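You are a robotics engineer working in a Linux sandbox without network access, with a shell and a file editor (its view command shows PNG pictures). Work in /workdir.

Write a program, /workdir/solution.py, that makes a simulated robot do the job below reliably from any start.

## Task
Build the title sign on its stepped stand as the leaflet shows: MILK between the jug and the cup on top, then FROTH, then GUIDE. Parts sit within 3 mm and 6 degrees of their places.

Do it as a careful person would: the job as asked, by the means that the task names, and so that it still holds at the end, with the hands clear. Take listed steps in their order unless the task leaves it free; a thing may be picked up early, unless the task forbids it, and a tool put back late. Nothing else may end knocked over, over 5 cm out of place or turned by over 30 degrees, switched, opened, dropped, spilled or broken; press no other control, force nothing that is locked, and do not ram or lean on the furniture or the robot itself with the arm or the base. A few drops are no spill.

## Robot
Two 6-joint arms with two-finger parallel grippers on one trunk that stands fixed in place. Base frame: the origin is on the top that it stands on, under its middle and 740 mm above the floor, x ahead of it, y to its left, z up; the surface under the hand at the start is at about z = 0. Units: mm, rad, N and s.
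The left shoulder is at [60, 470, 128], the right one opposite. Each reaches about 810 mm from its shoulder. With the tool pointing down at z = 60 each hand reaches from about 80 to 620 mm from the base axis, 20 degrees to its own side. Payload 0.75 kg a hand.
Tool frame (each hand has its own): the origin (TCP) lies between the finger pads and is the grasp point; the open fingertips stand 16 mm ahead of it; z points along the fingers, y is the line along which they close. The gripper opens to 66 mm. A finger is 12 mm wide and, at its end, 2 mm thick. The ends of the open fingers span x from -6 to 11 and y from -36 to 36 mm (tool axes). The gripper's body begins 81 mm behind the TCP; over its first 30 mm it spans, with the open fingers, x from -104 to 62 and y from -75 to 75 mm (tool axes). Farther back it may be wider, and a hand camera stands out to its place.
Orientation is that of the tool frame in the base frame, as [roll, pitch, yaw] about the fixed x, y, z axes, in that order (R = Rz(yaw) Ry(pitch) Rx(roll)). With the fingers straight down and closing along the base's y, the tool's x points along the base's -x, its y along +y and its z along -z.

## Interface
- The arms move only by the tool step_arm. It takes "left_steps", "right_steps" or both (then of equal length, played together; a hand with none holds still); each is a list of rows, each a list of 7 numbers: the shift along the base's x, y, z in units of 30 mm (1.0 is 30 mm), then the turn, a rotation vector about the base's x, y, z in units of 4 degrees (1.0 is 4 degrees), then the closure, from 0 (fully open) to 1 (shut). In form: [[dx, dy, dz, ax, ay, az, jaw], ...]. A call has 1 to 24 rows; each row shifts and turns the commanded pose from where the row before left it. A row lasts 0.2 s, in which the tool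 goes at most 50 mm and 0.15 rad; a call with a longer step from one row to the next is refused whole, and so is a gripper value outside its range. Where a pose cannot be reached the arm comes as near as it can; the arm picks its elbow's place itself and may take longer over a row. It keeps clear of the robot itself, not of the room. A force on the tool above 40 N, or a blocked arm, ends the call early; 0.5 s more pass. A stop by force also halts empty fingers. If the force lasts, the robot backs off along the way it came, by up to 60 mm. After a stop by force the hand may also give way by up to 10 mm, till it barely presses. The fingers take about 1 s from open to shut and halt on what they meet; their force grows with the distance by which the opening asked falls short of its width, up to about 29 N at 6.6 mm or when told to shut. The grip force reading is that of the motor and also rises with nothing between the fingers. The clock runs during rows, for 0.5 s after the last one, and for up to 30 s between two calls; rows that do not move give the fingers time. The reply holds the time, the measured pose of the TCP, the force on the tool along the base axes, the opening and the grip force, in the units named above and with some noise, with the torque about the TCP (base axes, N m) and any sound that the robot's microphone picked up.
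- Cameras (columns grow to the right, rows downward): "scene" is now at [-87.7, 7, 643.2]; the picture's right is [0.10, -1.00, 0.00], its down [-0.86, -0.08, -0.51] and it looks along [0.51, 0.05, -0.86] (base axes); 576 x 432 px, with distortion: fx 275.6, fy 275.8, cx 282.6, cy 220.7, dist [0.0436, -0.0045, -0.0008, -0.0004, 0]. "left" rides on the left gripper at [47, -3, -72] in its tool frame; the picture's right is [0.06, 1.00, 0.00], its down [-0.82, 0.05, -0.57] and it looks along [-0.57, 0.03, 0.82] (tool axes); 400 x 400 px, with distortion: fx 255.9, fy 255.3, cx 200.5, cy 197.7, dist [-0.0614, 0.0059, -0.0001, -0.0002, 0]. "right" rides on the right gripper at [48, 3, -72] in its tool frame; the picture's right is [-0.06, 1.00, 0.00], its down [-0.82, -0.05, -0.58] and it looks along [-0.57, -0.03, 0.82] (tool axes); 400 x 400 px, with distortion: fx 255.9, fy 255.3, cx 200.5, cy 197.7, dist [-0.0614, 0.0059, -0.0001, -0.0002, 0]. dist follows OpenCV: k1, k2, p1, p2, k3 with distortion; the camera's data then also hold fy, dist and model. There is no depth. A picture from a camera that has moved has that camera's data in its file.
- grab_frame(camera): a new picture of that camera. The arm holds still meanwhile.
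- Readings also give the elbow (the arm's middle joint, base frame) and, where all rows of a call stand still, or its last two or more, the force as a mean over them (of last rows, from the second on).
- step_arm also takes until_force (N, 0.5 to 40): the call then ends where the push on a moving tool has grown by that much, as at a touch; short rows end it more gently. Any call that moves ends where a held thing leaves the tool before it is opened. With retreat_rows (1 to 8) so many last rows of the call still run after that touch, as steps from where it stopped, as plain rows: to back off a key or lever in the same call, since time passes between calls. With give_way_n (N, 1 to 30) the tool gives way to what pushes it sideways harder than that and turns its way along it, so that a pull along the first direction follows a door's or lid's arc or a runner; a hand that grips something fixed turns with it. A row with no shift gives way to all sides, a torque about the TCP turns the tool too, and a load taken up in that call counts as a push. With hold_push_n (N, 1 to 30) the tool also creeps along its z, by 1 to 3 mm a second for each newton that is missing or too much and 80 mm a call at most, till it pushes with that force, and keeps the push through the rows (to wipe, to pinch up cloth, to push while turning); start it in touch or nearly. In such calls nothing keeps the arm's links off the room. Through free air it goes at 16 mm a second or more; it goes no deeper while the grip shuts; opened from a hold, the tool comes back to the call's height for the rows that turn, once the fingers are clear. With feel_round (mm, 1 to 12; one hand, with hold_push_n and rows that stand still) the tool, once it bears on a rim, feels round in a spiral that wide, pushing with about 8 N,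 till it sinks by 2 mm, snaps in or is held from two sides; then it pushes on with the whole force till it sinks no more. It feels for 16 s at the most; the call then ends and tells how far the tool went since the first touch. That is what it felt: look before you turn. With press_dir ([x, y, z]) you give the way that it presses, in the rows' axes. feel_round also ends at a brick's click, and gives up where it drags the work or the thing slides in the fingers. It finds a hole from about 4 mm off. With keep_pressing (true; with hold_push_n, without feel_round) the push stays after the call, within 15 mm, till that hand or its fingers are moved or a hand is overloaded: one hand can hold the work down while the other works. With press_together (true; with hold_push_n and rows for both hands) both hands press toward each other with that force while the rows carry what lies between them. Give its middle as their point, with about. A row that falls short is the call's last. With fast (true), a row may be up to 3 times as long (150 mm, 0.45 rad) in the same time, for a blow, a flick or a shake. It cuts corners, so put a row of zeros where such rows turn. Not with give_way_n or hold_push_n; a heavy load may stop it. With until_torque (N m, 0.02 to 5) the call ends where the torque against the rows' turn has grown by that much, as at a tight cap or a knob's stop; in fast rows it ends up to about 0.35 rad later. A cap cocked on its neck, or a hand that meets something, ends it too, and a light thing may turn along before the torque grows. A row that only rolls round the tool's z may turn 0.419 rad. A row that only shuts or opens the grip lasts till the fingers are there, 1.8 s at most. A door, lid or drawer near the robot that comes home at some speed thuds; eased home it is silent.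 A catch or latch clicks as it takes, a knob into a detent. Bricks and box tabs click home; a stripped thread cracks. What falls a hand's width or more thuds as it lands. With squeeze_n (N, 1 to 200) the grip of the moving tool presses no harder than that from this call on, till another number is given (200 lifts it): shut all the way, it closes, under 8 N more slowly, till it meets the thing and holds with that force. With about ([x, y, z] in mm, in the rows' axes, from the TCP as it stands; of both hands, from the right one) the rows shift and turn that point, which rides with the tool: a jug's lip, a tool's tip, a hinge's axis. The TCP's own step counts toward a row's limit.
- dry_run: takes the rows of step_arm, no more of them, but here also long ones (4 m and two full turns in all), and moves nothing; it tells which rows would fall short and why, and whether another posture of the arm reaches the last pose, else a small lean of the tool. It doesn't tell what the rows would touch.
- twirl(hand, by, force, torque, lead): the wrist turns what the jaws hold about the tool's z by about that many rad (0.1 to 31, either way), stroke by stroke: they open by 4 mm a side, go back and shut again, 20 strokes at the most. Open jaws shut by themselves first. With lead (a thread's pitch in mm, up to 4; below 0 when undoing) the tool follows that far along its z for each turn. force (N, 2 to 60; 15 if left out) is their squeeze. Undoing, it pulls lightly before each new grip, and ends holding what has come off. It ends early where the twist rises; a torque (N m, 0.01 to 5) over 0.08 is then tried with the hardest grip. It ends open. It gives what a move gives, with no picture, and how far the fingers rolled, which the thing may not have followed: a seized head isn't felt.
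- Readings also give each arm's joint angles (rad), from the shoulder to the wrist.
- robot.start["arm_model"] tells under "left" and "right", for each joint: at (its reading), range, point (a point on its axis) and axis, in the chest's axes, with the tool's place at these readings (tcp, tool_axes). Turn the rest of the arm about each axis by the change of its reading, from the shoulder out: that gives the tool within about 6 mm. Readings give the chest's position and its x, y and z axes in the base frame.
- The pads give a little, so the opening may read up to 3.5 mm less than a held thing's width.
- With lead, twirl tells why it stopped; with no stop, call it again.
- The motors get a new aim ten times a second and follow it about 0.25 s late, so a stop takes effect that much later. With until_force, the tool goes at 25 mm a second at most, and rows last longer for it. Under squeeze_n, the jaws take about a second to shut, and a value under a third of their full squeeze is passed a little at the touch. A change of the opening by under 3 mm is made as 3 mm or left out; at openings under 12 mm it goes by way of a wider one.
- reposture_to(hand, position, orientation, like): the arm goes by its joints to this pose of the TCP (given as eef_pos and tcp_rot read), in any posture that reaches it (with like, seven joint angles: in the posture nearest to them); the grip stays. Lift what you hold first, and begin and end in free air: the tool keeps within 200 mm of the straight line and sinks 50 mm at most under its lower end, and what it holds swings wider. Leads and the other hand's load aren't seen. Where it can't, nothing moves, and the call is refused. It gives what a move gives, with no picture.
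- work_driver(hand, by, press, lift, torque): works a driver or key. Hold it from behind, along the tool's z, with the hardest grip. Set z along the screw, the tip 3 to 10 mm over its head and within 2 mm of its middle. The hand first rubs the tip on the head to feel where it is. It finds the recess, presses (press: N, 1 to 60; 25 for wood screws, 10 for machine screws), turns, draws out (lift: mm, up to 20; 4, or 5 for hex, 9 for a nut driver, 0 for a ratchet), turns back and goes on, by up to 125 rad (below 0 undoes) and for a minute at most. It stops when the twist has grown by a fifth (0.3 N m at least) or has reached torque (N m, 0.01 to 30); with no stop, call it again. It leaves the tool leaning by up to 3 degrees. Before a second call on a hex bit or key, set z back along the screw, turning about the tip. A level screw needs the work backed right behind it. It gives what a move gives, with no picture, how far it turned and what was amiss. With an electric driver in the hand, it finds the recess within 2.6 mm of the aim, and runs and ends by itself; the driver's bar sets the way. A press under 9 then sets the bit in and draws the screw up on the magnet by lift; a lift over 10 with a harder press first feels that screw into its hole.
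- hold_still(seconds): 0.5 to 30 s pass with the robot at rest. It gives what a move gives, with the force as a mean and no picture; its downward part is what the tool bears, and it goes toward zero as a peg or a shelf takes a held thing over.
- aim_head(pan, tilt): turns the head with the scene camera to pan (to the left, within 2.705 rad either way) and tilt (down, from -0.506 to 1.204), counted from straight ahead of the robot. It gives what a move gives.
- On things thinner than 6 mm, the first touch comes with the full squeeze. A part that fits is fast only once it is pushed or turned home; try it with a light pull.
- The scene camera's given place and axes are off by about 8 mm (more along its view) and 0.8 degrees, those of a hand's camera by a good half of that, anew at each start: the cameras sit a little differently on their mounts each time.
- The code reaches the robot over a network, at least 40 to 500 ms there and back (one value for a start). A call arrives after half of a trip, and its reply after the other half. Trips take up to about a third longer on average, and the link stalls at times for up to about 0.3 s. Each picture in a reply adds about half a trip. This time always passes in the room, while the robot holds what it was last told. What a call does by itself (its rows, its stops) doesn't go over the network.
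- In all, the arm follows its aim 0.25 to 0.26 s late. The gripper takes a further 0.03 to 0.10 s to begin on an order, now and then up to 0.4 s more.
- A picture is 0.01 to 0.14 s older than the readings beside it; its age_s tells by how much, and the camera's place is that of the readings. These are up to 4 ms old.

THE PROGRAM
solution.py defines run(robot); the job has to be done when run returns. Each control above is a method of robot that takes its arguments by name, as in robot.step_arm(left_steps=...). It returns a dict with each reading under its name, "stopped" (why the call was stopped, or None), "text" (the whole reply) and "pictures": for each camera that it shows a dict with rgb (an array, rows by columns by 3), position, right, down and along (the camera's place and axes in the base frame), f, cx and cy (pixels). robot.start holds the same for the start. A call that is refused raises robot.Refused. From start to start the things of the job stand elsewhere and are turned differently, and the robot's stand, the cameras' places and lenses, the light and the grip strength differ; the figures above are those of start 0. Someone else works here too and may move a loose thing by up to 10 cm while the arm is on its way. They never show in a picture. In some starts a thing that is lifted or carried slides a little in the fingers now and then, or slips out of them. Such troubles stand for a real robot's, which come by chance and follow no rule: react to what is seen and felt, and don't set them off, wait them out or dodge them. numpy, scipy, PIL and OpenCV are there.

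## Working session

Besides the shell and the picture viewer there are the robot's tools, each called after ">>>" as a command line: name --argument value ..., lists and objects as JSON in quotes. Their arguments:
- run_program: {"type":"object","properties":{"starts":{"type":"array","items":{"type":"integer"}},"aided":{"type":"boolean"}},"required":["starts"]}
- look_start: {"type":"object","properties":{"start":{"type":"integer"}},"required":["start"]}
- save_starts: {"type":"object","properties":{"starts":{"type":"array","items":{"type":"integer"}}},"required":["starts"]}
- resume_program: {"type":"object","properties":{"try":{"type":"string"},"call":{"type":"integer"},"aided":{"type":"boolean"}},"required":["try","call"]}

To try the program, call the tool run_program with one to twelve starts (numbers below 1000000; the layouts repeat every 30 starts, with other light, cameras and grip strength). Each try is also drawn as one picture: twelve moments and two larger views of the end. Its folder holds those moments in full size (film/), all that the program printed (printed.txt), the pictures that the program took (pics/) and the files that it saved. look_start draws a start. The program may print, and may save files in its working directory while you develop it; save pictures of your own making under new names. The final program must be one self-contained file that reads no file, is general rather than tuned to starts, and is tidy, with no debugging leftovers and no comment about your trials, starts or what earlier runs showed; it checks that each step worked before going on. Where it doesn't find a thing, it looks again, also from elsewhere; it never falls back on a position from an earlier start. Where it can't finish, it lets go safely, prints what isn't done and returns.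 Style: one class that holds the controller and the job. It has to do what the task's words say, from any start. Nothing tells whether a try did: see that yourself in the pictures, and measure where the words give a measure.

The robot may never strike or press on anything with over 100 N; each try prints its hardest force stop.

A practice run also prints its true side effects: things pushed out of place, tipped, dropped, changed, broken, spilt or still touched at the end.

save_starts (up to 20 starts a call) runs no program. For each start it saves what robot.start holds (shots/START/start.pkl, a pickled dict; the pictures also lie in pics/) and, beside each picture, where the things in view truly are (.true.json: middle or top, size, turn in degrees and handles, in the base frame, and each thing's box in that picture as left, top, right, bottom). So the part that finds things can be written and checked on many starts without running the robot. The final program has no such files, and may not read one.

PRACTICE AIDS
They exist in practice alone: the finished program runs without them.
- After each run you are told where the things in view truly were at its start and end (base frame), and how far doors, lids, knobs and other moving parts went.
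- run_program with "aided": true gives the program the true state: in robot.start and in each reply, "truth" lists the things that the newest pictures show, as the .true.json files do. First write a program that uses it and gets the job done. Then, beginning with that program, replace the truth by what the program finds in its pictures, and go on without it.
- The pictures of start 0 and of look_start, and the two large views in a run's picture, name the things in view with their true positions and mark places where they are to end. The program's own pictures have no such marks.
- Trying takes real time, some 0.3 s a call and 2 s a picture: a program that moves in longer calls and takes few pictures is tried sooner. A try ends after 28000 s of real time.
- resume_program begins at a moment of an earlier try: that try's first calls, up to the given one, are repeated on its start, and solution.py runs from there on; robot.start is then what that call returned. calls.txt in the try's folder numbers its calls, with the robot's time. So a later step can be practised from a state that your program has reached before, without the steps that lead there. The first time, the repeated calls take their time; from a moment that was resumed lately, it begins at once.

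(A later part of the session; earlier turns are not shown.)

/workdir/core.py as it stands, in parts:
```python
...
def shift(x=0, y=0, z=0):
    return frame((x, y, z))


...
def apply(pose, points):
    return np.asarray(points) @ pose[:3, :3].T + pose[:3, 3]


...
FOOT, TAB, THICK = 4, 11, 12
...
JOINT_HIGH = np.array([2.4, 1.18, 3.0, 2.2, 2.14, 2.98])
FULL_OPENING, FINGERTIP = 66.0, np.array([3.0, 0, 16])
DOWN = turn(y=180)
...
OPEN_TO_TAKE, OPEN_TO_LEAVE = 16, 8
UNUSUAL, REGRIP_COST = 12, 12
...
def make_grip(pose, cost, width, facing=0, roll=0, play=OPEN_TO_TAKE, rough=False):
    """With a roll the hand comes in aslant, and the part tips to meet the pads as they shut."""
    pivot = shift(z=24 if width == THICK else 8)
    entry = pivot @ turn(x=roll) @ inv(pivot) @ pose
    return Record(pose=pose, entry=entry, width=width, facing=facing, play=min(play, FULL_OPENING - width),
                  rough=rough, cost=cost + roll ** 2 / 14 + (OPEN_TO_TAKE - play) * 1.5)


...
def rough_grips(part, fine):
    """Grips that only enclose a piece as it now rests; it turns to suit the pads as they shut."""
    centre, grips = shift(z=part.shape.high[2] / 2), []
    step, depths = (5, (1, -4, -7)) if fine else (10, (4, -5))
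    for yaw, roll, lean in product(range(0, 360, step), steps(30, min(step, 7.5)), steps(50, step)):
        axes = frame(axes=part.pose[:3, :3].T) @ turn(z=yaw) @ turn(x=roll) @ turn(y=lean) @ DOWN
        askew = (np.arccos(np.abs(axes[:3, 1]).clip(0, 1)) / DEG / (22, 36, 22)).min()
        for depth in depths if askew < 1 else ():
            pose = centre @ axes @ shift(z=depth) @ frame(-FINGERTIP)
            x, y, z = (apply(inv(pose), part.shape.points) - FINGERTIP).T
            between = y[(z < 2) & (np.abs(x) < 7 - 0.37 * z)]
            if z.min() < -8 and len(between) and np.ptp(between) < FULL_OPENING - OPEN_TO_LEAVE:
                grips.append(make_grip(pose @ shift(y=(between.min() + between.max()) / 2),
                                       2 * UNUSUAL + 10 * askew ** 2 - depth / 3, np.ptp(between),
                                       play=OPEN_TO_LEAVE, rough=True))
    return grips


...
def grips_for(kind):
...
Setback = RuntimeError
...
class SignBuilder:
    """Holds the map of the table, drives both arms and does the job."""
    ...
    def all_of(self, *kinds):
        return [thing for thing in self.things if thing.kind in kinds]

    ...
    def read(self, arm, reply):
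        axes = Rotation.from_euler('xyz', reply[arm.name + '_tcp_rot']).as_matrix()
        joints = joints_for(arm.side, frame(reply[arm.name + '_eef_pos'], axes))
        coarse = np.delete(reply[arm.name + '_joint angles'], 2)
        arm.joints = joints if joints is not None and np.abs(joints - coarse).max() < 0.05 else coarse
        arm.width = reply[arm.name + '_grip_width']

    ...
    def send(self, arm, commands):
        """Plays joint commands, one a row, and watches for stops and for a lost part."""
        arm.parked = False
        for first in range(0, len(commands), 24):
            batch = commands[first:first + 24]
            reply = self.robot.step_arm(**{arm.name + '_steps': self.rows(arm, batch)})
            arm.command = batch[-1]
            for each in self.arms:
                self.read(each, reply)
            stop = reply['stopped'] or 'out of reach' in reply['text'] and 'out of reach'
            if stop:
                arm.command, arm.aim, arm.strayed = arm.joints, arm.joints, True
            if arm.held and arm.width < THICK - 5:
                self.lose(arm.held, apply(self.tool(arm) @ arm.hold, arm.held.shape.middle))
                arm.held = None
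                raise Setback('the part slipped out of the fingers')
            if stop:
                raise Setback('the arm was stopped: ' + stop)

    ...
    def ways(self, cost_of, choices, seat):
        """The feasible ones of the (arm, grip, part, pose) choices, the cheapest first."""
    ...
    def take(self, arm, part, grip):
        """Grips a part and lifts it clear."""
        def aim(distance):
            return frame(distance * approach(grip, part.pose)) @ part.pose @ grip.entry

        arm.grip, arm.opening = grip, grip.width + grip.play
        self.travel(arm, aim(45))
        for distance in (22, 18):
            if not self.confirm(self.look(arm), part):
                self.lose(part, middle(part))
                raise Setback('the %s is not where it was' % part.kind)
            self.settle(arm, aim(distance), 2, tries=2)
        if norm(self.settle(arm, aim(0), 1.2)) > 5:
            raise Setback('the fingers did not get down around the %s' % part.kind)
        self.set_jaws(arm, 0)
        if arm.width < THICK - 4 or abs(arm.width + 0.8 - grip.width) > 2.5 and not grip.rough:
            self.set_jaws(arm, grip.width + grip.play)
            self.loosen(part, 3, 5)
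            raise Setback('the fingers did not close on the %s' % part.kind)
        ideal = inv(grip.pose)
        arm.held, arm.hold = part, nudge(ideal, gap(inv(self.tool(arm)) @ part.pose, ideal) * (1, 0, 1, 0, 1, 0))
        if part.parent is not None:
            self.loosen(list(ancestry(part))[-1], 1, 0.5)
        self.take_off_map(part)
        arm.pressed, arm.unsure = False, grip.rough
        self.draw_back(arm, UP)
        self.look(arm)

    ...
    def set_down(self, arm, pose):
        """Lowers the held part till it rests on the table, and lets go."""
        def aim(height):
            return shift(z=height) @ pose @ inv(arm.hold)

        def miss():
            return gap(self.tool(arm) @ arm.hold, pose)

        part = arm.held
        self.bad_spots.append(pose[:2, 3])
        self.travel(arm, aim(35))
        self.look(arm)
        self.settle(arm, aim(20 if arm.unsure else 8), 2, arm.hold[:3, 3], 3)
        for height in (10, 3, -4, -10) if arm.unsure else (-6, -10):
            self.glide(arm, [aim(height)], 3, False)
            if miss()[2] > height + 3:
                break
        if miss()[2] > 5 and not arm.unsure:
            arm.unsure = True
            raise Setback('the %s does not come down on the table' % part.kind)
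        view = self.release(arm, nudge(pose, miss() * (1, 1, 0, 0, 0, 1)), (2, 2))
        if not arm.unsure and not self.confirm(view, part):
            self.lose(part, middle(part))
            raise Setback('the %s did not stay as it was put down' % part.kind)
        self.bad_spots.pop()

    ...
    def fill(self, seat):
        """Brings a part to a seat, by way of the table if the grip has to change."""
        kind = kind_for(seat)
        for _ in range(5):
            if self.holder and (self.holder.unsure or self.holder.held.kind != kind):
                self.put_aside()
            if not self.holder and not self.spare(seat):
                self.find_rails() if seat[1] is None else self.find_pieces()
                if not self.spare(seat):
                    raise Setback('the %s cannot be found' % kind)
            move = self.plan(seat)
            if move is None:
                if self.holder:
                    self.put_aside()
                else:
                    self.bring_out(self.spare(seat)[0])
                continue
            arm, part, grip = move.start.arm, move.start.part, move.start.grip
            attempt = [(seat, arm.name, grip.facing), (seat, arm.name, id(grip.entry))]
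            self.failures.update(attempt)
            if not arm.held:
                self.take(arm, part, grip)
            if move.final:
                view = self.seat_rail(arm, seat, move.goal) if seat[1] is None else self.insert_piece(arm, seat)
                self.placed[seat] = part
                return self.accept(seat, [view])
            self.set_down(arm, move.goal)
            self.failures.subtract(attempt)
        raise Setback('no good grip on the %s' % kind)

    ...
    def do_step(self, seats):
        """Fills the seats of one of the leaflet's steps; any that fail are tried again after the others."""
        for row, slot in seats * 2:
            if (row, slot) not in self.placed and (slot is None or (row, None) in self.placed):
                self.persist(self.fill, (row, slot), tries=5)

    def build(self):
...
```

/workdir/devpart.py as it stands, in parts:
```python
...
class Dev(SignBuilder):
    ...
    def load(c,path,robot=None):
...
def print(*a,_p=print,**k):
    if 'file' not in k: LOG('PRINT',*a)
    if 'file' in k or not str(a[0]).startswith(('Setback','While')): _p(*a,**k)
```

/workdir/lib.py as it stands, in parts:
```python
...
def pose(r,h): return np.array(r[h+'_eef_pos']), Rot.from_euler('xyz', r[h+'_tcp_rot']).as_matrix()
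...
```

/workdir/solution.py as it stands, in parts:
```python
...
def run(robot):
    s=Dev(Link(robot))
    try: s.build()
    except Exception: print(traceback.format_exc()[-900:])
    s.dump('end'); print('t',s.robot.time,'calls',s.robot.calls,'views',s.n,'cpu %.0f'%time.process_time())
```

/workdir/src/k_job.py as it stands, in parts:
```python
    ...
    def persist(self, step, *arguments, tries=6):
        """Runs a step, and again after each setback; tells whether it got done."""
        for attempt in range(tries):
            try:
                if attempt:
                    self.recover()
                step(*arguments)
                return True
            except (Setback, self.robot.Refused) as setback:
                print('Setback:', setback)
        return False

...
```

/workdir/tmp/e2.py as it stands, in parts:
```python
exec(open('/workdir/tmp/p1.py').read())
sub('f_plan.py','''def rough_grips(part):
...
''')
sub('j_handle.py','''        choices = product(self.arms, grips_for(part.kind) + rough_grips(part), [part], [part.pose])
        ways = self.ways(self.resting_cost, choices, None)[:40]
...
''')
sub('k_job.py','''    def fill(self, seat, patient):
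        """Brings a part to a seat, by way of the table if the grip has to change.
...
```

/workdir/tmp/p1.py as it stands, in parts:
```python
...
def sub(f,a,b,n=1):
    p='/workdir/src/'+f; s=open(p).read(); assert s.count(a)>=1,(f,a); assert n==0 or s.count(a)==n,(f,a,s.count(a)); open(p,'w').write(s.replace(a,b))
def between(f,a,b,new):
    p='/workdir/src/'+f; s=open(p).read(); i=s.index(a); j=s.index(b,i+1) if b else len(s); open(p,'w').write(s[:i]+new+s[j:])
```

```bash
cd /workdir && n=$(grep -n "G does not sit" runs/030_start211/log.txt | cut -d: -f1); sed -n "$((n-30)),$((n+36))p" runs/030_start211/log.txt | cut -c1-150 | grep -v "confirm\|settle"
```

```text
  view 394 l insert_piece c1107 t2413 sc 0.69 [-0.2  0.   0.  -0.1  0.1  0.1] low: rail5 0.44/49
  view 395 l release c1111 t2419 sc 0.70 [ 0.1 -0.1  0.1 -0.  -0.  -0. ] low:
     misfit D 0.65 [-0.  0.  0. -0.  0.  0.] False
PLAN c1111 t2419 (2, 0) G left final cost 3.4 f-1 lean 10 at [-10.   0.  27.] cpu 0.8
     take G left (383 150 20 y-94 t1) w12 cost 3.2 
  view 396 l take c1113 t2423 sc 0.69 [ 0.   0.  -0.2  0.1  0.  -0.1] low: H 0.45/63
  view 397 l take c1115 t2425 sc 0.71 [ 0.1 -0.1 -0.1  0.  -0.  -0.1] low: H 0.47/32
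     shut 11.2
  view 398 l take c1121 t2432 sc 0.69 [-0.   0.1 -0.3  0.   0.  -0. ] low: H 0.40/65
     held 0.56 [-0.1 -0.1  0.6 -0.3  0.2 -0.2]
  view 399 l check c1123 t2435 sc 0.69 [ 0.2  0.2 -0.2 -0.  -0.  -0.1] low:
     held 0.51 [-0.2  0.1 -0.1  0.3  0.1  0.2]
  view 400 l check c1125 t2439 sc 0.72 [-0.   0.2  0.   0.   0.1 -0. ] low:
     held 0.61 [ 0.  -0.   0.1 -0.2 -0.1 -0. ]
  view 401 l check c1127 t2440 sc 0.71 [-0.2 -0.2  0.4  0.1 -0.   0. ] low:
     held 0.67 [-0.2 -0.1  0.1 -0.1  0.2  0.1]
     press3 [-2.6 -2.6  3.6] -> [-1.6 -1.1  5.3  3.5 -3.3  0.2]
     press1 [ 0. -0. -2.] -> [ 0.7  0.4  0.9  0.2 -0.   0.2]
  view 402 l insert_piece c1134 t2451 sc 0.66 [-0.  -0.2 -0.6  0.   0.   0.1] low: D 0.48/92
  view 403 l release c1138 t2456 sc 0.68 [ 0.1  0.1 -0.   0.  -0.  -0. ] low:
     misfit G 0.74 [-0.8 -0.   3.8 -0.2 -1.2  0.8] True
PRINT Setback: the G does not sit right
  view 404 h head_survey c1142 t2464 sc 0.73 [-0.1  0.1  0.2 -0.   0.  -0. ] low:
  view 405 h head_survey c1144 t2466 sc 0.74 [-0.2  0.   0.3  0.   0.  -0. ] low:
  view 406 h head_survey c1146 t2469 sc 0.74 [ 0.1  0.   0.3  0.  -0.   0. ] low:
PLAN c1146 t2469 (2, 0) G right final cost 4.4 f1 lean 10 at [-12.   0.  27.] cpu 0.6
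     take G right (372 -14 33 y-91 t1) w12 cost 3.9 
  view 407 r take c1148 t2475 sc 0.81 [ 0.3  0.4 -0.1 -0.  -0.   0.1] low:
  view 408 r take c1150 t2477 sc 0.80 [ 0.2  0.2  0.1  0.1 -0.1  0. ] low:
     shut 11.2
  view 409 r take c1156 t2484 sc 0.79 [-0.1  0.1  0.   0.  -0.   0. ] low:
     held 0.75 [-0.4  0.2 -0.6  0.5  1.6  0. ]
  view 410 r check c1158 t2486 sc 0.83 [ 0.1  0.1 -0.3 -0.   0.   0. ] low:
     held 0.78 [-0.   0.  -0.1  0.1  0.1 -0. ]
  view 411 r check c1160 t2488 sc 0.82 [ 0.1  0.1 -0.   0.  -0.  -0. ] low:
     held 0.77 [ 0.  -0.   0.1 -0.   0.  -0. ]
  view 412 r check c1162 t2490 sc 0.83 [-0.1 -0.   0.2 -0.  -0.1  0. ] low:
     held 0.78 [ 0.2  0.   0.1 -0.  -0.2 -0. ]
     press3 [ 2.6 -2.6  3.6] -> [-0.1 -1.3  6.4  3.9  3.9  0.2]
     press1 [ 0.  0. -2.] -> [-1.3 -0.6  2.   0.6  0.6  0. ]
     press10 [ 0.  0. -5.] -> [-2.4  0.2  1.8  0.6  0.9 -0.3]
  view 413 r insert_piece c1167 t2501 sc 0.79 [-0.1 -0.2 -0.2  0.  -0.1 -0.1] low:
  view 414 r release c1171 t2507 sc 0.80 [-0.1 -0.1 -0.1  0.  -0.  -0.1] low:
     misfit G 0.80 [ 0.  0. -0. -0.  0. -0.] False
PLAN c1171 t2507 (2, 4) E left spot (215 0 11 y0 t0) cost 15.7 f-1 lean 10 at [-8.  0. 24.] cpu 1.3
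     take E left (390 242 20 y-94 t0) w12 cost 1.8 
  view 415 l take c1174 t2518 sc 0.65 [-0.   0.1 -0.1 -0.   0.  -0. ] low: R 0.45/62 T 0.41/32 H 0.49/40
```

```bash
cd /workdir && cat > t75.py <<'E'
import glob,re,collections
rows=[]
for f in sorted(glob.glob('runs/02[5-9]_*/log.txt')+glob.glob('runs/03*/log.txt')):
    cur=None
    for l in open(f):
        if l.startswith('PLAN'):
            m=re.match(r'PLAN c(\d+) t\d+ \((\d), (\w+)\) (\w+) (\w+) final cost ([\d.]+) f(-?\d) lean (\d+) at \[(.*?)\]',l); cur=None
            if m and m[3]!='None':
                cur=dict(f=f.split('/')[1],call=m[1],row=int(m[2]),slot=int(m[3]),kind=m[4],arm=m[5],facing=int(m[7]),lean=int(m[8]),at=m[9],p3=0,p9=0); rows.append(cur)
        elif cur is not None:
            if 'press3' in l: cur['p3']+=1
            if 'press9' in l: cur['p9']+=1
rows=[r for r in rows if r['p3']]
print(len(rows))
for key in ('lean','row','kind'):
    d=collections.defaultdict(list)
    for r in rows: d[r[key] if key!='lean' else round(r[key]/10)*10].append(r)
    print(key,{k:(len(v),sum(r['p9']>0 for r in v),sum(r['p3']>1 for r in v)) for k,v in sorted(d.items())})
for r in rows:
    if r['p3']>1: print(*r.values())
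E
python t75.py
```

```text
577
lean {0: (96, 18, 3), 10: (178, 8, 4), 20: (110, 14, 3), 30: (98, 7, 2), 40: (95, 34, 10)}
row {0: (213, 47, 9), 1: (183, 17, 7), 2: (181, 17, 6)}
kind {'D': (36, 4, 2), 'E': (36, 9, 3), 'F': (36, 1, 1), 'G': (37, 3, 1), 'H': (38, 7, 4), 'I': (72, 4, 0), 'K': (36, 8, 1), 'L': (36, 4, 2), 'M': (36, 18, 4), 'O': (37, 3, 1), 'R': (36, 4, 1), 'T': (36, 2, 0), 'U': (36, 0, 0), 'cup': (33, 9, 1), 'jug': (36, 5, 1)}
028_start121 262 0 1 M right 1 38  8.  0. 27. 2 3
028_start123 988 1 4 H left -1 30 -8.  0. 33. 2 2
028_start124 350 0 4 K right -1 0 -10.   0.  24. 2 4
028_start126 452 1 0 F left -1 10 -8.  0. 24. 2 2
028_start129 186 0 1 M right 1 38  8.  0. 27. 2 4
028_start131 317 0 1 M right 1 38  8.  0. 27. 2 4
028_start85 294 0 1 M right 1 38  8.  0. 27. 3 5
028_start85 713 2 4 E right -1 10 -8.  0. 24. 2 0
029_start158 363 1 1 R right -1 10  2.  0. 36. 2 2
029_start158 559 2 3 D left -1 38 -6.  0. 36. 2 2
029_start158 639 2 4 E right -1 10 -8.  0. 24. 4 2
029_start166 581 2 0 G left -1 38 -8.  0. 27. 3 6
029_start168 185 0 3 L right 1 20 -10.   0.  27. 2 2
030_start191 615 1 4 H left -1 38 -8.  0. 33. 4 8
030_start191 674 1 4 H left -1 38 -9. -0. 31. 2 3
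030_start197 249 0 0 jug right 1 38 -6.  0. 27. 2 2
030_start199 593 2 3 D left -1 38 -6.  0. 36. 2 2
030_start200 213 0 3 L right -1 0 -8.  0. 27. 2 0
030_start201 333 0 5 cup right -1 0 -4.  0. 15. 2 4
030_start201 366 1 2 O right -1 20 -10.   0.  24. 2 4
030_start208 506 1 4 H left -1 30 -8.  0. 24. 4 8
030_start208 695 2 4 E left -1 20 -6.  0. 27. 2 2
```

```bash
cd /workdir && cat > t76.py <<'E'
import glob,re,collections,numpy as np
z=[]
for f in sorted(glob.glob('runs/02[6-9]_*/log.txt')+glob.glob('runs/03*/log.txt')):
    L=open(f).read().split('\n')
    for i,l in enumerate(L):
        if 'press1' in l and any('set_down' in k for k in L[i-3:i]):
            a,b=[np.array(x.split(),float) for x in re.findall(r'\[(.*?)\]',l)]
            k=np.argmax(abs(a[:3]))
            if abs(abs(a[k])-6)<.1: z.append((-np.sign(a[k])*b[k],k))
z=np.array(z); 
for k in (1,2): print(k,(z[:,1]==k).sum(),np.percentile(z[z[:,1]==k,0],[0,5,25,50,75,95,100]))
E
python t76.py
```

```text
1 3 [-0.2  -0.16  0.    0.2   0.3   0.38  0.4 ]
2 74 [-3.9   -0.6    0.025  0.3    0.675  1.335  1.7  ]
```

```bash
cd /workdir && cp -r src tmp/src_030 && cat tmp/p1.py && cat > tmp/e31.py <<'E'
exec(open('/workdir/tmp/p1.py').read())
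sub('f_plan','''            between = y[(z < 2) & (np.abs(x) < 7 - 0.37 * z)]
            if z.min() < -8 and len(between) and np.ptp(between) < FULL_OPENING - OPEN_TO_LEAVE:
                grips.append(make_grip(pose @ shift(y=(between.min() + between.max()) / 2),
                                       2 * UNUSUAL + 10 * askew ** 2 - depth / 3, np.ptp(between),
                                       play=OPEN_TO_LEAVE, rough=True))
''','''            between, well_between = (y[(z < ahead) & (np.abs(x) < beside - 0.37 * z)]
                                     for ahead, beside in ((2, 7), (-4, 3)))
            if z.min() < -8 and len(well_between) and np.ptp(between) < FULL_OPENING - OPEN_TO_LEAVE:
                # A pad that meets the piece only with its rim may slide off and knock it over.
                on_rims = np.ptp(between) - np.ptp(well_between)
                grips.append(make_grip(pose @ shift(y=(between.min() + between.max()) / 2),
                                       2 * UNUSUAL + 10 * askew ** 2 - depth / 3 + 1.5 * on_rims, np.ptp(between),
                                       play=OPEN_TO_LEAVE, rough=True))
''')
sub('e_arm',"FULL_OPENING, FINGERTIP = 66.0, np.array([3.0, 0, 16])","FULL_OPENING, EMPTY_OPENING, FINGERTIP = 66.0, 5.0, np.array([3.0, 0, 16])")
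sub('g_core',"arm.width < THICK - 5:","arm.width < EMPTY_OPENING:")
sub('j_handle',"arm.width < THICK - 4 or","arm.width < EMPTY_OPENING or")
sub('j_handle',"else (-6, -10):","else (-4, -7, -10):")
sub('k_job','''                    raise Setback('the %s cannot be found' % kind)
''','''                    return print('The %s cannot be found.' % kind)
''')
sub('k_job','''        for row, slot in seats * 2:''','''        for row, slot in seats * 3:''')
sub('k_job','''(row, slot), tries=5)''','''(row, slot), tries=4)''')
E
python tmp/e31.py && diff -r src tmp/src_030 | head -60; sed -n 140,319p src/c_vision.py
```

```text
import re
def sub(f,a,b,n=1):
    p='/workdir/src/'+f; s=open(p).read(); assert s.count(a)>=1,(f,a); assert n==0 or s.count(a)==n,(f,a,s.count(a)); open(p,'w').write(s.replace(a,b))
def between(f,a,b,new):
    p='/workdir/src/'+f; s=open(p).read(); i=s.index(a); j=s.index(b,i+1) if b else len(s); open(p,'w').write(s[:i]+new+s[j:])
    return np.take_along_axis(places, best, 1), np.take_along_axis(peaks, best, 1)


def edge_weights(misses, strengths, scale):
    """For each edge point, the weight and the miss of its best matching step."""
    quality = np.clip((strengths - 4) / 16, 0, 1) * np.sqrt(strengths / np.maximum(strengths[:, :1], 1))
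    weights = quality / (1 + (misses / scale) ** 2) ** 2
    best = weights.argmax(1)[:, None]
    return np.take_along_axis(weights, best, 1)[:, 0], np.take_along_axis(misses, best, 1)[:, 0]


def agreement(view, things, blockers):
    """For each thing, how well its edges show (0 to 1) and how many points tell."""
    edges = visible_edges(view, things, blockers)
    counts = np.bincount(edges.owner, minlength=len(things))
    if not counts.any():
        return np.zeros(len(things)), counts
    weights = edge_weights(*find_edges(view, edges.pixels, edges.normals, 2.5), 1.2)[0]
    return np.bincount(edges.owner, weights, len(things)) / np.maximum(counts, 1), counts


def fit(view, things, blockers, movers, covariance, reaches, start=None):
    """Nudges the movers (things, or the view) till the things' edges match the picture.

    Returns the nudges and their covariance; the prior is zero with `covariance`.
    """
    everyone = [view] + list(blockers) + [t for t in things if not among(t, blockers)]
    rest = {id(t): t.pose for t in everyone + list(movers)}
    column = {id(m): 6 * i for i, m in enumerate(movers)}

    def arrange(nudges):
        motions = {id(m): nudge(rest[id(m)], nudges[column[id(m)]:][:6]) @ inv(rest[id(m)])
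                   for m in movers}
        for thing in everyone:
            thing.pose = rest[id(thing)]
            for link in ancestry(thing):
                if id(link) in motions:
                    thing.pose = motions[id(link)] @ thing.pose

    prior = normal = inv(covariance)
    nudges = np.zeros(len(prior)) if start is None else start.copy()
    arrange(nudges)
    for reach in reaches:
        edges = visible_edges(view, things, blockers)
        if len(edges.owner) < 5:
            break
        offsets, strengths = find_edges(view, edges.pixels, edges.normals, reach)
        rates = pixel_rates(view, edges.points, edges.normals)
        slopes = np.zeros((len(rates), len(prior)))
        for number, thing in enumerate(things):
            own = edges.owner == number
            for link, sign in [(view, -1)] + [(link, 1) for link in ancestry(thing)]:
                if id(link) in column:
                    lever = np.cross(edges.points[own] - link.pose[:3, 3], rates[own])
                    slopes[own, column[id(link)]:column[id(link)] + 6] += sign * np.c_[rates[own], lever]
        change = np.zeros(len(prior))
        for round_ in range(6):
            scale = max(0.5, reach * 0.6 ** (round_ + 1))
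            weights, misses = edge_weights(offsets - (slopes @ change)[:, None], strengths, scale)
            weighted = slopes.T * (weights / (2 * scale) ** 2)
            normal = prior + weighted @ slopes
            change += np.linalg.solve(normal, weighted @ misses - prior @ (nudges + change))
        nudges += change
        arrange(nudges)
    return nudges, inv(normal)


def edge_maps(view):
    """How much each pixel looks like an edge, for eight directions of its normal."""
    if view.edge_maps is None:
        soft = cv2.GaussianBlur(np.sqrt(view.image + 8), (0, 0), 1.0)
        gx, gy = cv2.Sobel(soft, -1, 1, 0), cv2.Sobel(soft, -1, 0, 1)
        xx, xy, yy = (gx * gx).sum(2), (gx * gy).sum(2), (gy * gy).sum(2)
        maps = []
        for angle in np.arange(8) * np.pi / 8:
            c, s = np.cos(angle), np.sin(angle)
            across = np.sqrt(np.maximum(c * c * xx + 2 * c * s * xy + s * s * yy, 0))
            along = np.sqrt(np.maximum(s * s * xx - 2 * c * s * xy + c * c * yy, 0))
            strength = np.tanh(np.maximum(across - 1.5 * along - 0.5, 0) / 4).astype(np.float32)
            strength[view.mask > 0] = 0.15
            strength = cv2.GaussianBlur(strength, (0, 0), 1.5)
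            strength[[0, -1]] = strength[:, [0, -1]] = 0.15
            maps.append(strength)
        view.edge_maps = np.stack(maps, -1)
    return view.edge_maps


def edge_support(view, pixels, normals):
    """Mean edge likeness of sets of pixels (sets by points by 2) with the given normals."""
    direction = np.round(np.arctan2(normals[:, 1], normals[:, 0]) / np.pi * 8).astype(int) % 8
    u, v = np.moveaxis(np.clip(pixels + 0.5, 0, view.size - 1).astype(int), -1, 0)
    return edge_maps(view)[v, u, direction].mean(-1)


def camera_guesses(view, things, span, count=4):
    """Likely camera poses, when the picture may be up to `span` pixels off the map."""
    edges = visible_edges(view, things, things, 8)
    if len(edges.owner) < 10:
        return []
    distance = np.median(project(view, edges.points)[1])
    slides, found = lattice(steps(span, 2), steps(span, 2)), []
    for roll, zoom in product(steps(span / 6, 1.5), steps(span / 450, 0.04)):
        pose = view.pose @ shift(z=zoom * distance) @ turn(z=roll)
        pixels = project(view, edges.points, pose)[0]
        support = edge_support(view, pixels + slides[:, None], edges.normals @ rot((0, 0, roll * DEG))[:2, :2])
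        du, dv = slides[support.argmax()] / view.focal / 1.1
        found.append((support.max(), pose @ frame(axes=rot((dv, -du, 0)))))
    return [pose for _, pose in sorted(found, key=lambda item: -item[0])[:count]]


def pose_guesses(view, things, blockers, poses, slides, count=4):
    """The likeliest of the poses of things[0], each with its best slide; the rest ride on it."""
    rest, found = [thing.pose for thing in things], []
    for pose in poses:
        for thing, own in zip(things, rest):
            thing.pose = pose @ inv(rest[0]) @ own
        edges = visible_edges(view, things, things + list(blockers))
        i = np.arange(len(edges.owner))[::len(edges.owner) // 150 + 1]
        if len(i) >= 10:
            pixels = project(view, edges.points[i] + slides[:, None])[0]
            support = edge_support(view, pixels, edges.normals[i])
            found.append((support.max(), frame(slides[support.argmax()]) @ pose))
    for thing, own in zip(things, rest):
        thing.pose = own
    return [pose for _, pose in sorted(found, key=lambda item: -item[0])[:count]]


# Outline of one finger in the tool frame, with its inner tip at y = 0.
FINGER_LINES = (((-2.8, 0.25, 13), (-24, 6.14, -45), 16), ((0.75, -0.05, 16), (5.75, -0.02, 16), 5),
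                ((8.88, 3.7, 12), (14.3, 15.35, -15), 12))
FINGER_TIP = np.array([(-1.75, 0, 16), (8.25, 0, 16), (8.3, 2.2, 16), (14.3, 15.4, -15),
                       (20, 21, -30), (28, 8, -48), (28, 26, -48), (30, 8, -58), (-27, 6.8, -52),
                       (-29, 7.5, -60), (-27, 26, -55), (-10, 20, -20)])
FINGER_ROOT = np.vstack([FINGER_TIP[5:11], lattice((-22, 25), (8, 60), (-72,))])


def camera_mount(view, nominal, opening):
    """The camera's true pose in the tool frame, from the outline of the open fingers."""
    points, ways = [], []
    for side, (number, (start, end, count)) in product((1, -1), enumerate(FINGER_LINES)):
        line = (np.linspace(start, end, count) + (0, opening / 2, 0)) * (1, side, 1)
        points.append(line)
        ways.append(np.tile(unit(line[1] - line[0]) * (side if number else -side), (count, 1)))
    points, ways = np.vstack(points), np.vstack(ways)
    view.pose = nominal
    normals = image_normals(view, points, ways)[1]
    shade = cv2.GaussianBlur(np.log(view.image.mean(2) + 15), (0, 0), 1.5)
    slope = np.dstack([cv2.Sobel(shade, -1, 1, 0), cv2.Sobel(shade, -1, 0, 1)])
    slides = lattice(steps(14, 1), steps(10, 1), steps(20, 1.5))
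    darkening = (pick(slope, project(view, points - slides[:, None])[0]) * normals).sum(-1)
    change = np.r_[slides[darkening.clip(-1, 1).mean(1).argmin()], 0, 0, 0]
    for reach in (4, 2, 2):
        view.pose = nudge(nominal, change)
        pixels, normals, _ = image_normals(view, points, ways)
        offsets, strengths = find_edges(view, pixels, normals, reach, 1)
        ok = (strengths[:, 0] > 10) & in_sight(view, pixels, 100)
        found = (pixels + offsets * normals)[ok]

        def misses(step):
            seen = project(view, points[ok], nudge(nominal, step))[0]
            return np.r_[((seen - found) * normals[ok]).sum(1) / 0.3, step / (5, 5, 8, .01, .01, .01)]

        change = least_squares(misses, change, loss='soft_l1', x_scale='jac').x
    return nudge(nominal, change)


def mask_hull(view, points, pose=None):
    """Masks the part of the picture that the points' hull covers."""
    between = [points + (point - points) * share for point in points for share in (0.25, 0.5, 1)]
    pixels = project(view, np.vstack(between), pose)[0].clip(-3000, 3000)
    hull = cv2.convexHull(pixels.round().astype(np.int32))
    cv2.fillConvexPoly(view.mask, hull, 1)
    cv2.polylines(view.mask, [hull], True, 1, 6)


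def mask_fingers(view, mount, opening):
    for side, part in product((1, -1), (FINGER_TIP, FINGER_ROOT)):
        mask_hull(view, (part + (0, opening / 2, 0)) * (1, side, 1), mount)

Traceback (most recent call last):
  File "/workdir/tmp/e31.py", line 2, in <module>
    sub('f_plan','''            between = y[(z < 2) & (np.abs(x) < 7 - 0.37 * z)]
    ~~~^^^^^^^^^^^^^^^^^^^^^^^^^^^^^^^^^^^^^^^^^^^^^^^^^^^^^^^^^^^^^^^^^^^^^^^^^^
  File "<string>", line 3, in sub
FileNotFoundError: [Errno 2] No such file or directory: '/workdir/src/f_plan'
```

```bash
cd /workdir && cat src/d_find.py
```

```text
# ---------------------------------------------------------------- finding things

GRID_X, GRID_Y = np.arange(-160, 760, 4.0), np.arange(-800, 800, 4.0)
TINT_BINS = np.arange(-0.34, 0.04, 0.01)
HEAD_AIMS = ((0, 1.05), (-0.6, 1.0), (0.6, 1.0))
# Paint, height and apparent size of the large things as the head sees them.
FOOTPRINTS = {'stand': ('brown', 60, 284, 210), 'rack': ('pale', 25, 188, 115),
              'rail5': ('tan', 14, 280, 30), 'rail6': ('tan', 14, 280, 30)}
STAND_REACH = 560
LEAST_MATCH = {'stand': 0.38, 'leaflet': 0.5, 'rail6': 0.6, 'rail5': 0.6, 'rack': 0.43}
# A loose piece stands on its tab or lies on either face.
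RESTS = (shift(z=TAB), shift(z=THICK / 2) @ turn(x=-90), shift(z=THICK / 2) @ turn(x=90))
PIECE_CENTRE = np.array([0, 0, FOOT + 19.0])
LOOSE = spread(np.eye(4), (3, 3, 0.4), (0.5, 0.5, 5))
IN_RACK = (0.8, 0.7, 0.25), (0.4, 0.4, 2.5)
IN_SLOT = (0.4, 0.4, 0.25), (0.4, 0.4, 1.5)
ON_PEGS = (0.5, 0.5, 0.25), (0.3, 0.1, 0.2)


def tints(view):
    """Each pixel's redness, blueness and brightness, as logarithms."""
    red, green, blue = np.moveaxis(np.log(cv2.GaussianBlur(view.image, (0, 0), 0.7) + 4), 2, 0)
    return np.dstack([red - green, blue - green, green])


def learn_table_tint(camera, view):
    """Gives a view the tint that its camera has most often seen where the table is."""
    pixels, depths = project(view, lattice(np.arange(0, 520, 8), steps(480, 8), [0]))
    seen = pick(tints(view), pixels[in_sight(view, pixels, depths)])
    camera.tally = camera.tally + cv2.GaussianBlur(np.histogram2d(*seen.T[:2], [TINT_BINS] * 2)[0], (0, 0), 2.5)
    view.table_tint = TINT_BINS[list(np.unravel_index(camera.tally.argmax(), camera.tally.shape))]


def paint_masks(view):
    """Sorts the pixels by colour, judged against the green of the table."""
    tint, table = tints(view), np.r_[view.table_tint, 5.0]
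    for _ in range(3):
        near = (tint[..., 2] > 4) & (view.mask == 0) & (norm(tint[..., :2] - table[:2], axis=2) < 0.08)
        if near.sum() > 500:
            table = np.median(tint[near], 0)
    red, blue, light = np.moveaxis(tint - table, 2, 0)
    masks = {'green': (red < 0.09) & (red > -0.17) & (np.abs(blue) < 0.1) & (light > -0.8),
             'blue': (red < -0.05) & (red > -0.45) & (blue > 0.25) & (light > -0.8),
             'pale': (red > 0.075) & (red < 0.25) & (np.abs(blue) < 0.14) & (light > -0.75),
             'warm': (red > 0.25) & (blue < -0.13) & (light > -0.6),
             'brown': (red > 0.25) & (red < 0.6) & (light < -0.55),
             'orange': (red > 0.56) & (blue < -0.36) & (light > -1.3)}
    masks.update(tan=masks['warm'] & (red < 0.52), white=masks['pale'] & (light > -0.4))
    for paint, halo in (('orange', 7), ('tan', 5)):
        masks['white'] &= cv2.dilate(masks[paint].astype(np.uint8), np.ones((halo, halo))) == 0
    return {paint: mask & (view.mask == 0) for paint, mask in masks.items()}


def silhouettes(view, things, margin=1):
    """The pixels that the things' prisms cover, taken as boxes."""
    mask = np.zeros(view.mask.shape, np.uint8)
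    for thing in things:
        for solid in thing.shape.prisms:
            if solid.paint == 'green':
                continue
            corners = lattice(*zip(solid.low, solid.high))
            if thing.kind == 'stand' and solid.paint == 'brown':
                corners = np.array([(u, v, w) for u, v in solid.a for w in (solid.low[2], solid.high[2])])
            pixels, depths = project(view, apply(thing.pose, corners @ solid.axes))
            if (depths > 15).sum() > 2:
                hull = cv2.convexHull(pixels[depths > 15].clip(-3000, 3000).round().astype(np.int32))
                cv2.fillConvexPoly(mask, hull, 1)
    return cv2.dilate(mask, np.ones((2 * margin + 1,) * 2, np.uint8)) > 0


def footprint_matches(view, mask, height, length, width, count):
    """Level poses at which a rectangle of this size is best filled by the mask."""
    pixels, depths = project(view, lattice(GRID_X, GRID_Y, [height]))
    plan = (pick(mask, pixels) & in_sight(view, pixels, depths)).reshape(len(GRID_X), -1).astype(np.float32)
    offsets, yaws, fills = steps(np.hypot(length, width) / 2 + 16, 4), np.arange(-180, 0, 3), []
    for yaw in yaws:
        local = np.abs(apply(turn(z=-yaw), lattice(offsets, offsets, [0]))[:, :2])
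        beyond = (local - (length / 2, width / 2)).max(1).reshape(len(offsets), -1)
        body, rim = beyond <= 0, (beyond > 4) & (beyond < 16)
        fills.append(cv2.filter2D(plan, -1, body / body.sum() - 0.6 * rim / rim.sum(),
                                  borderType=cv2.BORDER_CONSTANT))
    best, way, found = np.max(fills, 0), np.argmax(fills, 0), []
    while len(found) < count and best.max() > 0.3:
        i, j = np.unravel_index(best.argmax(), best.shape)
        found.append(level(GRID_X[i], GRID_Y[j], 0, yaws[way[i, j]]))
        local = np.abs(apply(inv(found[-1]), lattice(GRID_X, GRID_Y, [0]))[:, :2])
        best[(local < (length * 0.7, width * 0.8)).all(1).reshape(best.shape)] = 0
    return found


def landing(start, end, things):
    """The place 25 mm short of where the line from start to end first meets a thing."""
    line = np.linspace(start, end, 150)[1:]
    return line[np.r_[hidden(start, line, things)[:-1], True].argmax()] - 25 * unit(end - start)


def sightings(view, things):
    """Each patch of a piece's colour that the things don't explain, the likeliest first.

    A likely patch has sharp edges, a piece's size and bare table all round it.
    """
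    masks, found, light = paint_masks(view), [], view.image.mean(2)
    for rack in [silhouettes(view, [thing], 2) for thing in things if thing.kind == 'rack']:
        if rack.any():
            masks['white'] &= ~rack | (light > 1.2 * np.percentile(light[rack], 60))
    fixtures = silhouettes(view, [thing for thing in things if thing.kind in FOOTPRINTS], 2)
    explained = silhouettes(view, [thing for thing in things if thing.kind not in FOOTPRINTS], 2)
    plain = np.maximum(masks['green'], 0.4 * fixtures)
    contrast = cv2.morphologyEx(cv2.GaussianBlur(np.log(view.image + 10), (0, 0), 0.8), cv2.MORPH_GRADIENT,
                                np.ones((5, 5))).max(2)
    # Under a sheen, orange looks much like wood.
    for paint, mask in (('white', masks['white']), ('orange', masks['orange'] | masks['warm'] & ~fixtures)):
        joined = cv2.morphologyEx((mask & ~explained).astype(np.uint8), cv2.MORPH_CLOSE, np.ones((3, 3)))
        count, labels, stats, middles = cv2.connectedComponentsWithStats(joined)
        for i in np.flatnonzero(stats[1:, 4] > 3) + 1:
            place = landing(view.pose[:3, 3], on_plane(view, middles[i], 0)[0], things)
            scale = norm(place - view.pose[:3, 3]) / view.focal[0]
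            area, extent = stats[i, 4] * scale ** 2, stats[i, 2:4].max() * scale
            if not 100 < area < 4000 or extent > 105 or not within_reach(place):
                continue
            patch = (labels == i).astype(np.uint8)
            rim, body = patch > cv2.erode(patch, np.ones((3, 3))), patch > 0
            if np.median(contrast[rim]) < 0.2 or area < 300 and fixtures[body].mean() > 0.5:
                continue
            ring = cv2.dilate(patch, np.ones((11, 11))) > cv2.dilate(patch, np.ones((5, 5)))
            merit = 2 * plain[ring].mean() + min(area / 600, 1) - 1
            if paint == 'orange':
                merit += min(4 * masks['orange'][body].mean(), 1) - 0.5
            found.append(Record(paint=paint, place=place, pixel=middles[i], merit=merit))
    return sorted(found, key=lambda sighting: -sighting.merit)


def within_reach(place):
    nearest = min(norm((place - shoulder(side))[:2]) for side in SIDES.values())
    return place[0] > -120 and abs(place[1]) < 680 and 115 < nearest < 720 and norm(place[:2]) > 65


def clutter_heights(view, known):
    """For each cell of the table, how tall something unknown standing there could be."""
    masks = paint_masks(view)
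    bare = (masks['green'] | masks['blue'] | known).astype(np.uint8)
    bare = cv2.morphologyEx(bare, cv2.MORPH_CLOSE, np.ones((6, 6)))
    cells = lattice(GRID_X, GRID_Y, [0])
    heights, covered = np.zeros(len(cells)), np.arange(len(cells))
    for height in range(0, 300, 10):
        pixels, depths = project(view, cells[covered] + (0, 0, height))
        covered = covered[(pick(bare, pixels) == 0) & in_sight(view, pixels, depths)]
        heights[covered] += 10
    return cv2.dilate(heights.reshape(len(GRID_X), -1), np.ones((5, 5)))


def cell_values(grid, points):
    return pick(grid, (points[:, 1::-1] - (GRID_Y[0], GRID_X[0])) / 4)


def best_fit(view, thing, blockers, guesses, doubt, reaches=(4, 2, 2)):
    """Fits one thing from each guess; returns the best evidence, score and pose."""
    best = -np.inf, 0.0, thing.pose
    for guess in guesses:
        thing.pose = guess
        fit(view, [thing], blockers + [thing], [thing], doubt, reaches)
        (score,), (count,) = agreement(view, [thing], blockers + [thing])
        if (score - 0.4) * count > best[0] and count > 5:
            best = (score - 0.4) * count, score * count / (count + 5), thing.pose
    return best


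def level_slides(reach, step):
    return lattice(steps(reach, step), steps(reach, step), [0])


@lru_cache(maxsize=None)
def all_rests(kind):
    """The usual rests of a piece, and those on the sides and the top of its outline."""
    points, rests = SHAPES[kind].points, list(RESTS)
    hull = cv2.approxPolyDP(cv2.convexHull(points[:, ::2].astype(np.float32)), 0.1, True)[:, 0]
    for ends in zip(hull, np.roll(hull, -1, 0)):
        way = unit(ends[1] - ends[0])
        first, last = (np.array(ends) - points[:, ::2].mean(0)) @ way
        if first < 2 and last > -2 and last - first > 6 and max(ends[0][1], ends[1][1]) > 1 - TAB:
            tilt = turn(y=np.arctan2(way[1], way[0]) / DEG)
            rests.append(shift(z=-apply(tilt, points)[:, 2].min()) @ tilt)
    return rests


def resting_guesses(view, thing, blockers, pixel):
    """Likely poses of a piece that rests on the table and shows at this pixel."""
    guesses = []
    for rest in all_rests(thing.kind):
        centre = apply(rest, PIECE_CENTRE)
        place = on_plane(view, pixel, centre[2])[0]
        poses = [frame(place) @ turn(z=yaw) @ frame(-centre) @ rest for yaw in range(0, 360, 10)]
        thing.pose = poses[0]
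        guesses += pose_guesses(view, [thing], blockers, poses, level_slides(22, 2), 3)
    return guesses


def tumbled_guesses(view, thing, others, place):
    """Likely poses of a piece that lies anyhow, near this place."""
    pieces = silhouettes(view, [other for other in others if other.kind in GLYPHS])
    spare = Record(**{**vars(view), 'mask': view.mask | pieces, 'edge_maps': None})
    sight, found = unit(place - view.pose[:3, 3]), []
    across = unit(np.cross(view.pose[:3, 1], sight))
    axes = frame(place, np.c_[across, np.cross(sight, across), sight])
    slides = level_slides(18, 1.8) @ axes[:3, :3].T
    pixel_slides = project(view, place + slides)[0] - project(view, place)[0]
    for tilt in range(8, 180, 15):
        for yaw in np.arange(0, 360, 15 / np.sin(tilt * DEG)):
            thing.pose = axes @ turn(x=tilt) @ turn(z=yaw) @ frame(-PIECE_CENTRE)
            edges, options = visible_edges(view, [thing], [thing], 4), []
            for roll in range(0, 360, 10) if len(edges.owner) > 10 else ():
                spin = axes @ turn(z=roll) @ inv(axes)
                support = edge_support(spare, project(view, apply(spin, edges.points))[0] + pixel_slides[:, None],
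                                       edges.normals @ rot((0, 0, -roll * DEG))[:2, :2])
                options.append(((support.max() - 0.12) * len(edges.owner) ** 0.5,
                                frame(slides[support.argmax()]) @ spin @ thing.pose))
            found += sorted(options, key=lambda item: -item[0])[:2]
    return [pose for _, pose in sorted(found, key=lambda item: -item[0])[:40]]


def free_doubt(view, pose):
    """What one picture leaves open about a piece that may lie anyhow."""
    sight = unit(pose[:3, 3] - view.pose[:3, 3])
    return spread(pose, 3, 8) + np.pad(np.outer(sight, sight) * 15 ** 2, (0, 3))


def fallen_rail(view, kind, things):
    """Fits a rail that lies at any height and slant; returns the evidence, score and pose."""
    rail, guesses = make_thing(kind, np.eye(4)), []
    mask = paint_masks(view)['tan'] & ~silhouettes(view, [thing for thing in things if is_rail(thing)])
    flats = [shift(z=height) @ flat for height in (30, 75, 120)
             for flat in footprint_matches(view, mask, height, 260, 24, 6) if flat[0, 3] > 0]
    for flat, roll in product(flats, range(-60, 91, 30)):
        hinge, poses = unit(np.cross(flat[:3, 0], (flat - view.pose)[:3, 3])), []
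        for slant, yaw in product(steps(32, 8), steps(3, 1.5)):
            along = rot(UP * yaw * DEG) @ rot(hinge * slant * DEG) @ flat[:3, 0]
            across = unit(np.cross(UP, along))
            poses.append(frame(flat[:3, 3], np.c_[along, across, np.cross(along, across)])
                         @ turn(x=roll) @ frame(-rail.shape.middle))
        slides = lattice(steps(39, 3), steps(15, 2.5), [0]) @ flat[:3, :3].T
        guesses += pose_guesses(view, [rail], [], poses, slides, 3)
    return best_fit(view, rail, things, guesses, spread(np.eye(4), 15, 8), (5, 3, 2, 2))


def rail_in_depth(view, rail, others, head_view):
    """The best pose for a rail in a second view; the head's view leaves its distance and roll open."""
    centre, sight = rail.pose @ frame(rail.shape.middle), unit(middle(rail) - head_view.pose[:3, 3])
    flat = level(*centre[:3, 3], heading(centre))
    slides, guesses = lattice(steps(12, 2), steps(20, 1), [0]) @ flat[:3, :3].T, [rail.pose]
    for roll in range(-60, 91, 30):
        poses = [frame(distance * sight) @ flat @ turn(y=slant) @ turn(x=roll) @ frame(-rail.shape.middle)
                 for distance, slant in product(steps(36, 4), steps(6, 3))]
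        guesses += pose_guesses(view, [rail], others, poses, slides, 3)
    return best_fit(view, rail, others, guesses, spread(np.eye(4), 6, 5), (5, 3, 2, 2))[2]


def cross_fit(views, thing, blockers, free):
    """Fits a piece that was found in the first view to all views; returns evidence and scores."""
    blockers, doubt = blockers + [thing], free_doubt(views[0], thing.pose) if free else LOOSE
    if free:
        slides = np.outer(steps(40, 1.5), unit(middle(thing) - views[0].pose[:3, 3]))
        thing.pose = (pose_guesses(views[-1], [thing], [], [thing.pose], slides) or [thing.pose])[0]
    for view in views[::-1] * 2:
        doubt = inv(inv(4 * fit(view, [thing], blockers, [thing], doubt, (4, 2, 2))[1]) + inv(doubt))
    scores, counts = np.array([agreement(view, [thing], blockers) for view in views])[..., 0].T
    return (scores - 0.35) @ counts, scores * counts / (counts + 5)
```

```bash
cd /workdir && sed -i -E "s/^sub\('([a-z]_[a-z]+)'/sub('\1.py'/" tmp/e31.py && python tmp/e31.py && cat > build.sh <<'E'
#!/bin/bash
# core.py = the real program. No argument: solution.py = the final file; else core + dev hooks + main ($1)
cd /workdir && cat src/[a-z]_*.py > core.py
if [ -n "$1" ]; then cat core.py devpart.py $1 > solution.py
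else { cat core.py; printf '\n\ndef run(robot):\n    SignBuilder(robot).build()\n'; } > solution.py; fi
E
./build.sh && tail -25 solution.py && awk 'length>120' solution.py | wc -l && python -c "import solution" && cat > t77.py <<'E'
from harness import *
import time,types
for f in sys.argv[1:]:
    s,v=Dev.load('runs/%s.pkl'%f,types.SimpleNamespace(dry_run=lambda **k:{'text':''})); s.__class__=SignBuilder
    part=s.all_of('cup')[0]
    for fine in (False,True):
        t0=time.time(); w=s.ways(s.resting_cost,product(s.arms,grips_for('cup')+rough_grips(part,fine),[part],[part.pose]),None)
        print(f,fine,len(w),'%.0fs'%(time.time()-t0))
        for x in w[:22:7]:
            g=x.grip; print('  cost %.1f w %.0f'%(x.cost,g.width),'tip',apply(g.pose,FINGERTIP).round(1),'y',g.pose[:3,1].round(2),'z',g.pose[:3,2].round(2))
E
python t77.py 030_start211/v020
```

```text
    def do_step(self, seats):
        """Fills the seats of one of the leaflet's steps; any that fail are tried again after the others."""
        for row, slot in seats * 3:
            if (row, slot) not in self.placed and (slot is None or (row, None) in self.placed):
                self.persist(self.fill, (row, slot), tries=4)

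    def build(self):
        if self.persist(self.survey):
            self.persist(self.clear_round_stand, tries=3)
            for _ in range(3):
                before = len(self.placed)
                for seats in LEAFLET_STEPS:
                    self.do_step(seats)
                progress = len(self.placed) > before
                self.persist(self.put_aside, tries=3)
                self.persist(self.review, tries=2)
                if len(self.placed) == len(SEATS) or not progress:
                    break
        self.persist(self.park, *self.arms, tries=3)
        undone = [kind_for(seat) for seat in SEATS if seat not in self.placed]
        print('Not in place: ' + ', '.join(undone) if undone else 'The sign is built.')


def run(robot):
    SignBuilder(robot).build()
0
030_start211/v020 False 1 7s
  cost 69.6 w 38 tip [-1.1 -2.  22.3] y [ 0.94  0.22 -0.26] z [-0.32  0.28 -0.91]
030_start211/v020 True 25 55s
  cost 56.7 w 37 tip [-1.1 -2.5 24.5] y [-0.94 -0.05  0.34] z [-0.34  0.32 -0.88]
  cost 59.4 w 37 tip [ 0.1 -3.1 23.6] y [ 0.94  0.3  -0.18] z [-0.28  0.35 -0.89]
  cost 61.5 w 37 tip [-1.1 -2.5 24.5] y [ 0.94  0.05 -0.34] z [-0.34  0.32 -0.88]
  cost 68.3 w 37 tip [-0.5 -2.6 24.1] y [ 0.94  0.22 -0.26] z [-0.32  0.28 -0.91]
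```

```bash
cd /workdir && cat > tmp/e32.py <<'E'
exec(open('/workdir/tmp/p1.py').read())
sub('k_job.py','''        """Runs a step, and again after each setback; tells whether it got done."""''','''        """Runs a step, and again after each setback, refused call or failed fit; tells whether it ran through."""''')
sub('k_job.py',"except (Setback, self.robot.Refused) as setback:","except (Setback, self.robot.Refused, ValueError, LookupError) as setback:")
E
python tmp/e32.py && ./build.sh && python -c "import solution" && awk 'length>120' solution.py | wc -l && cp solution.py tmp/solution_031.py
```

```text
0
```

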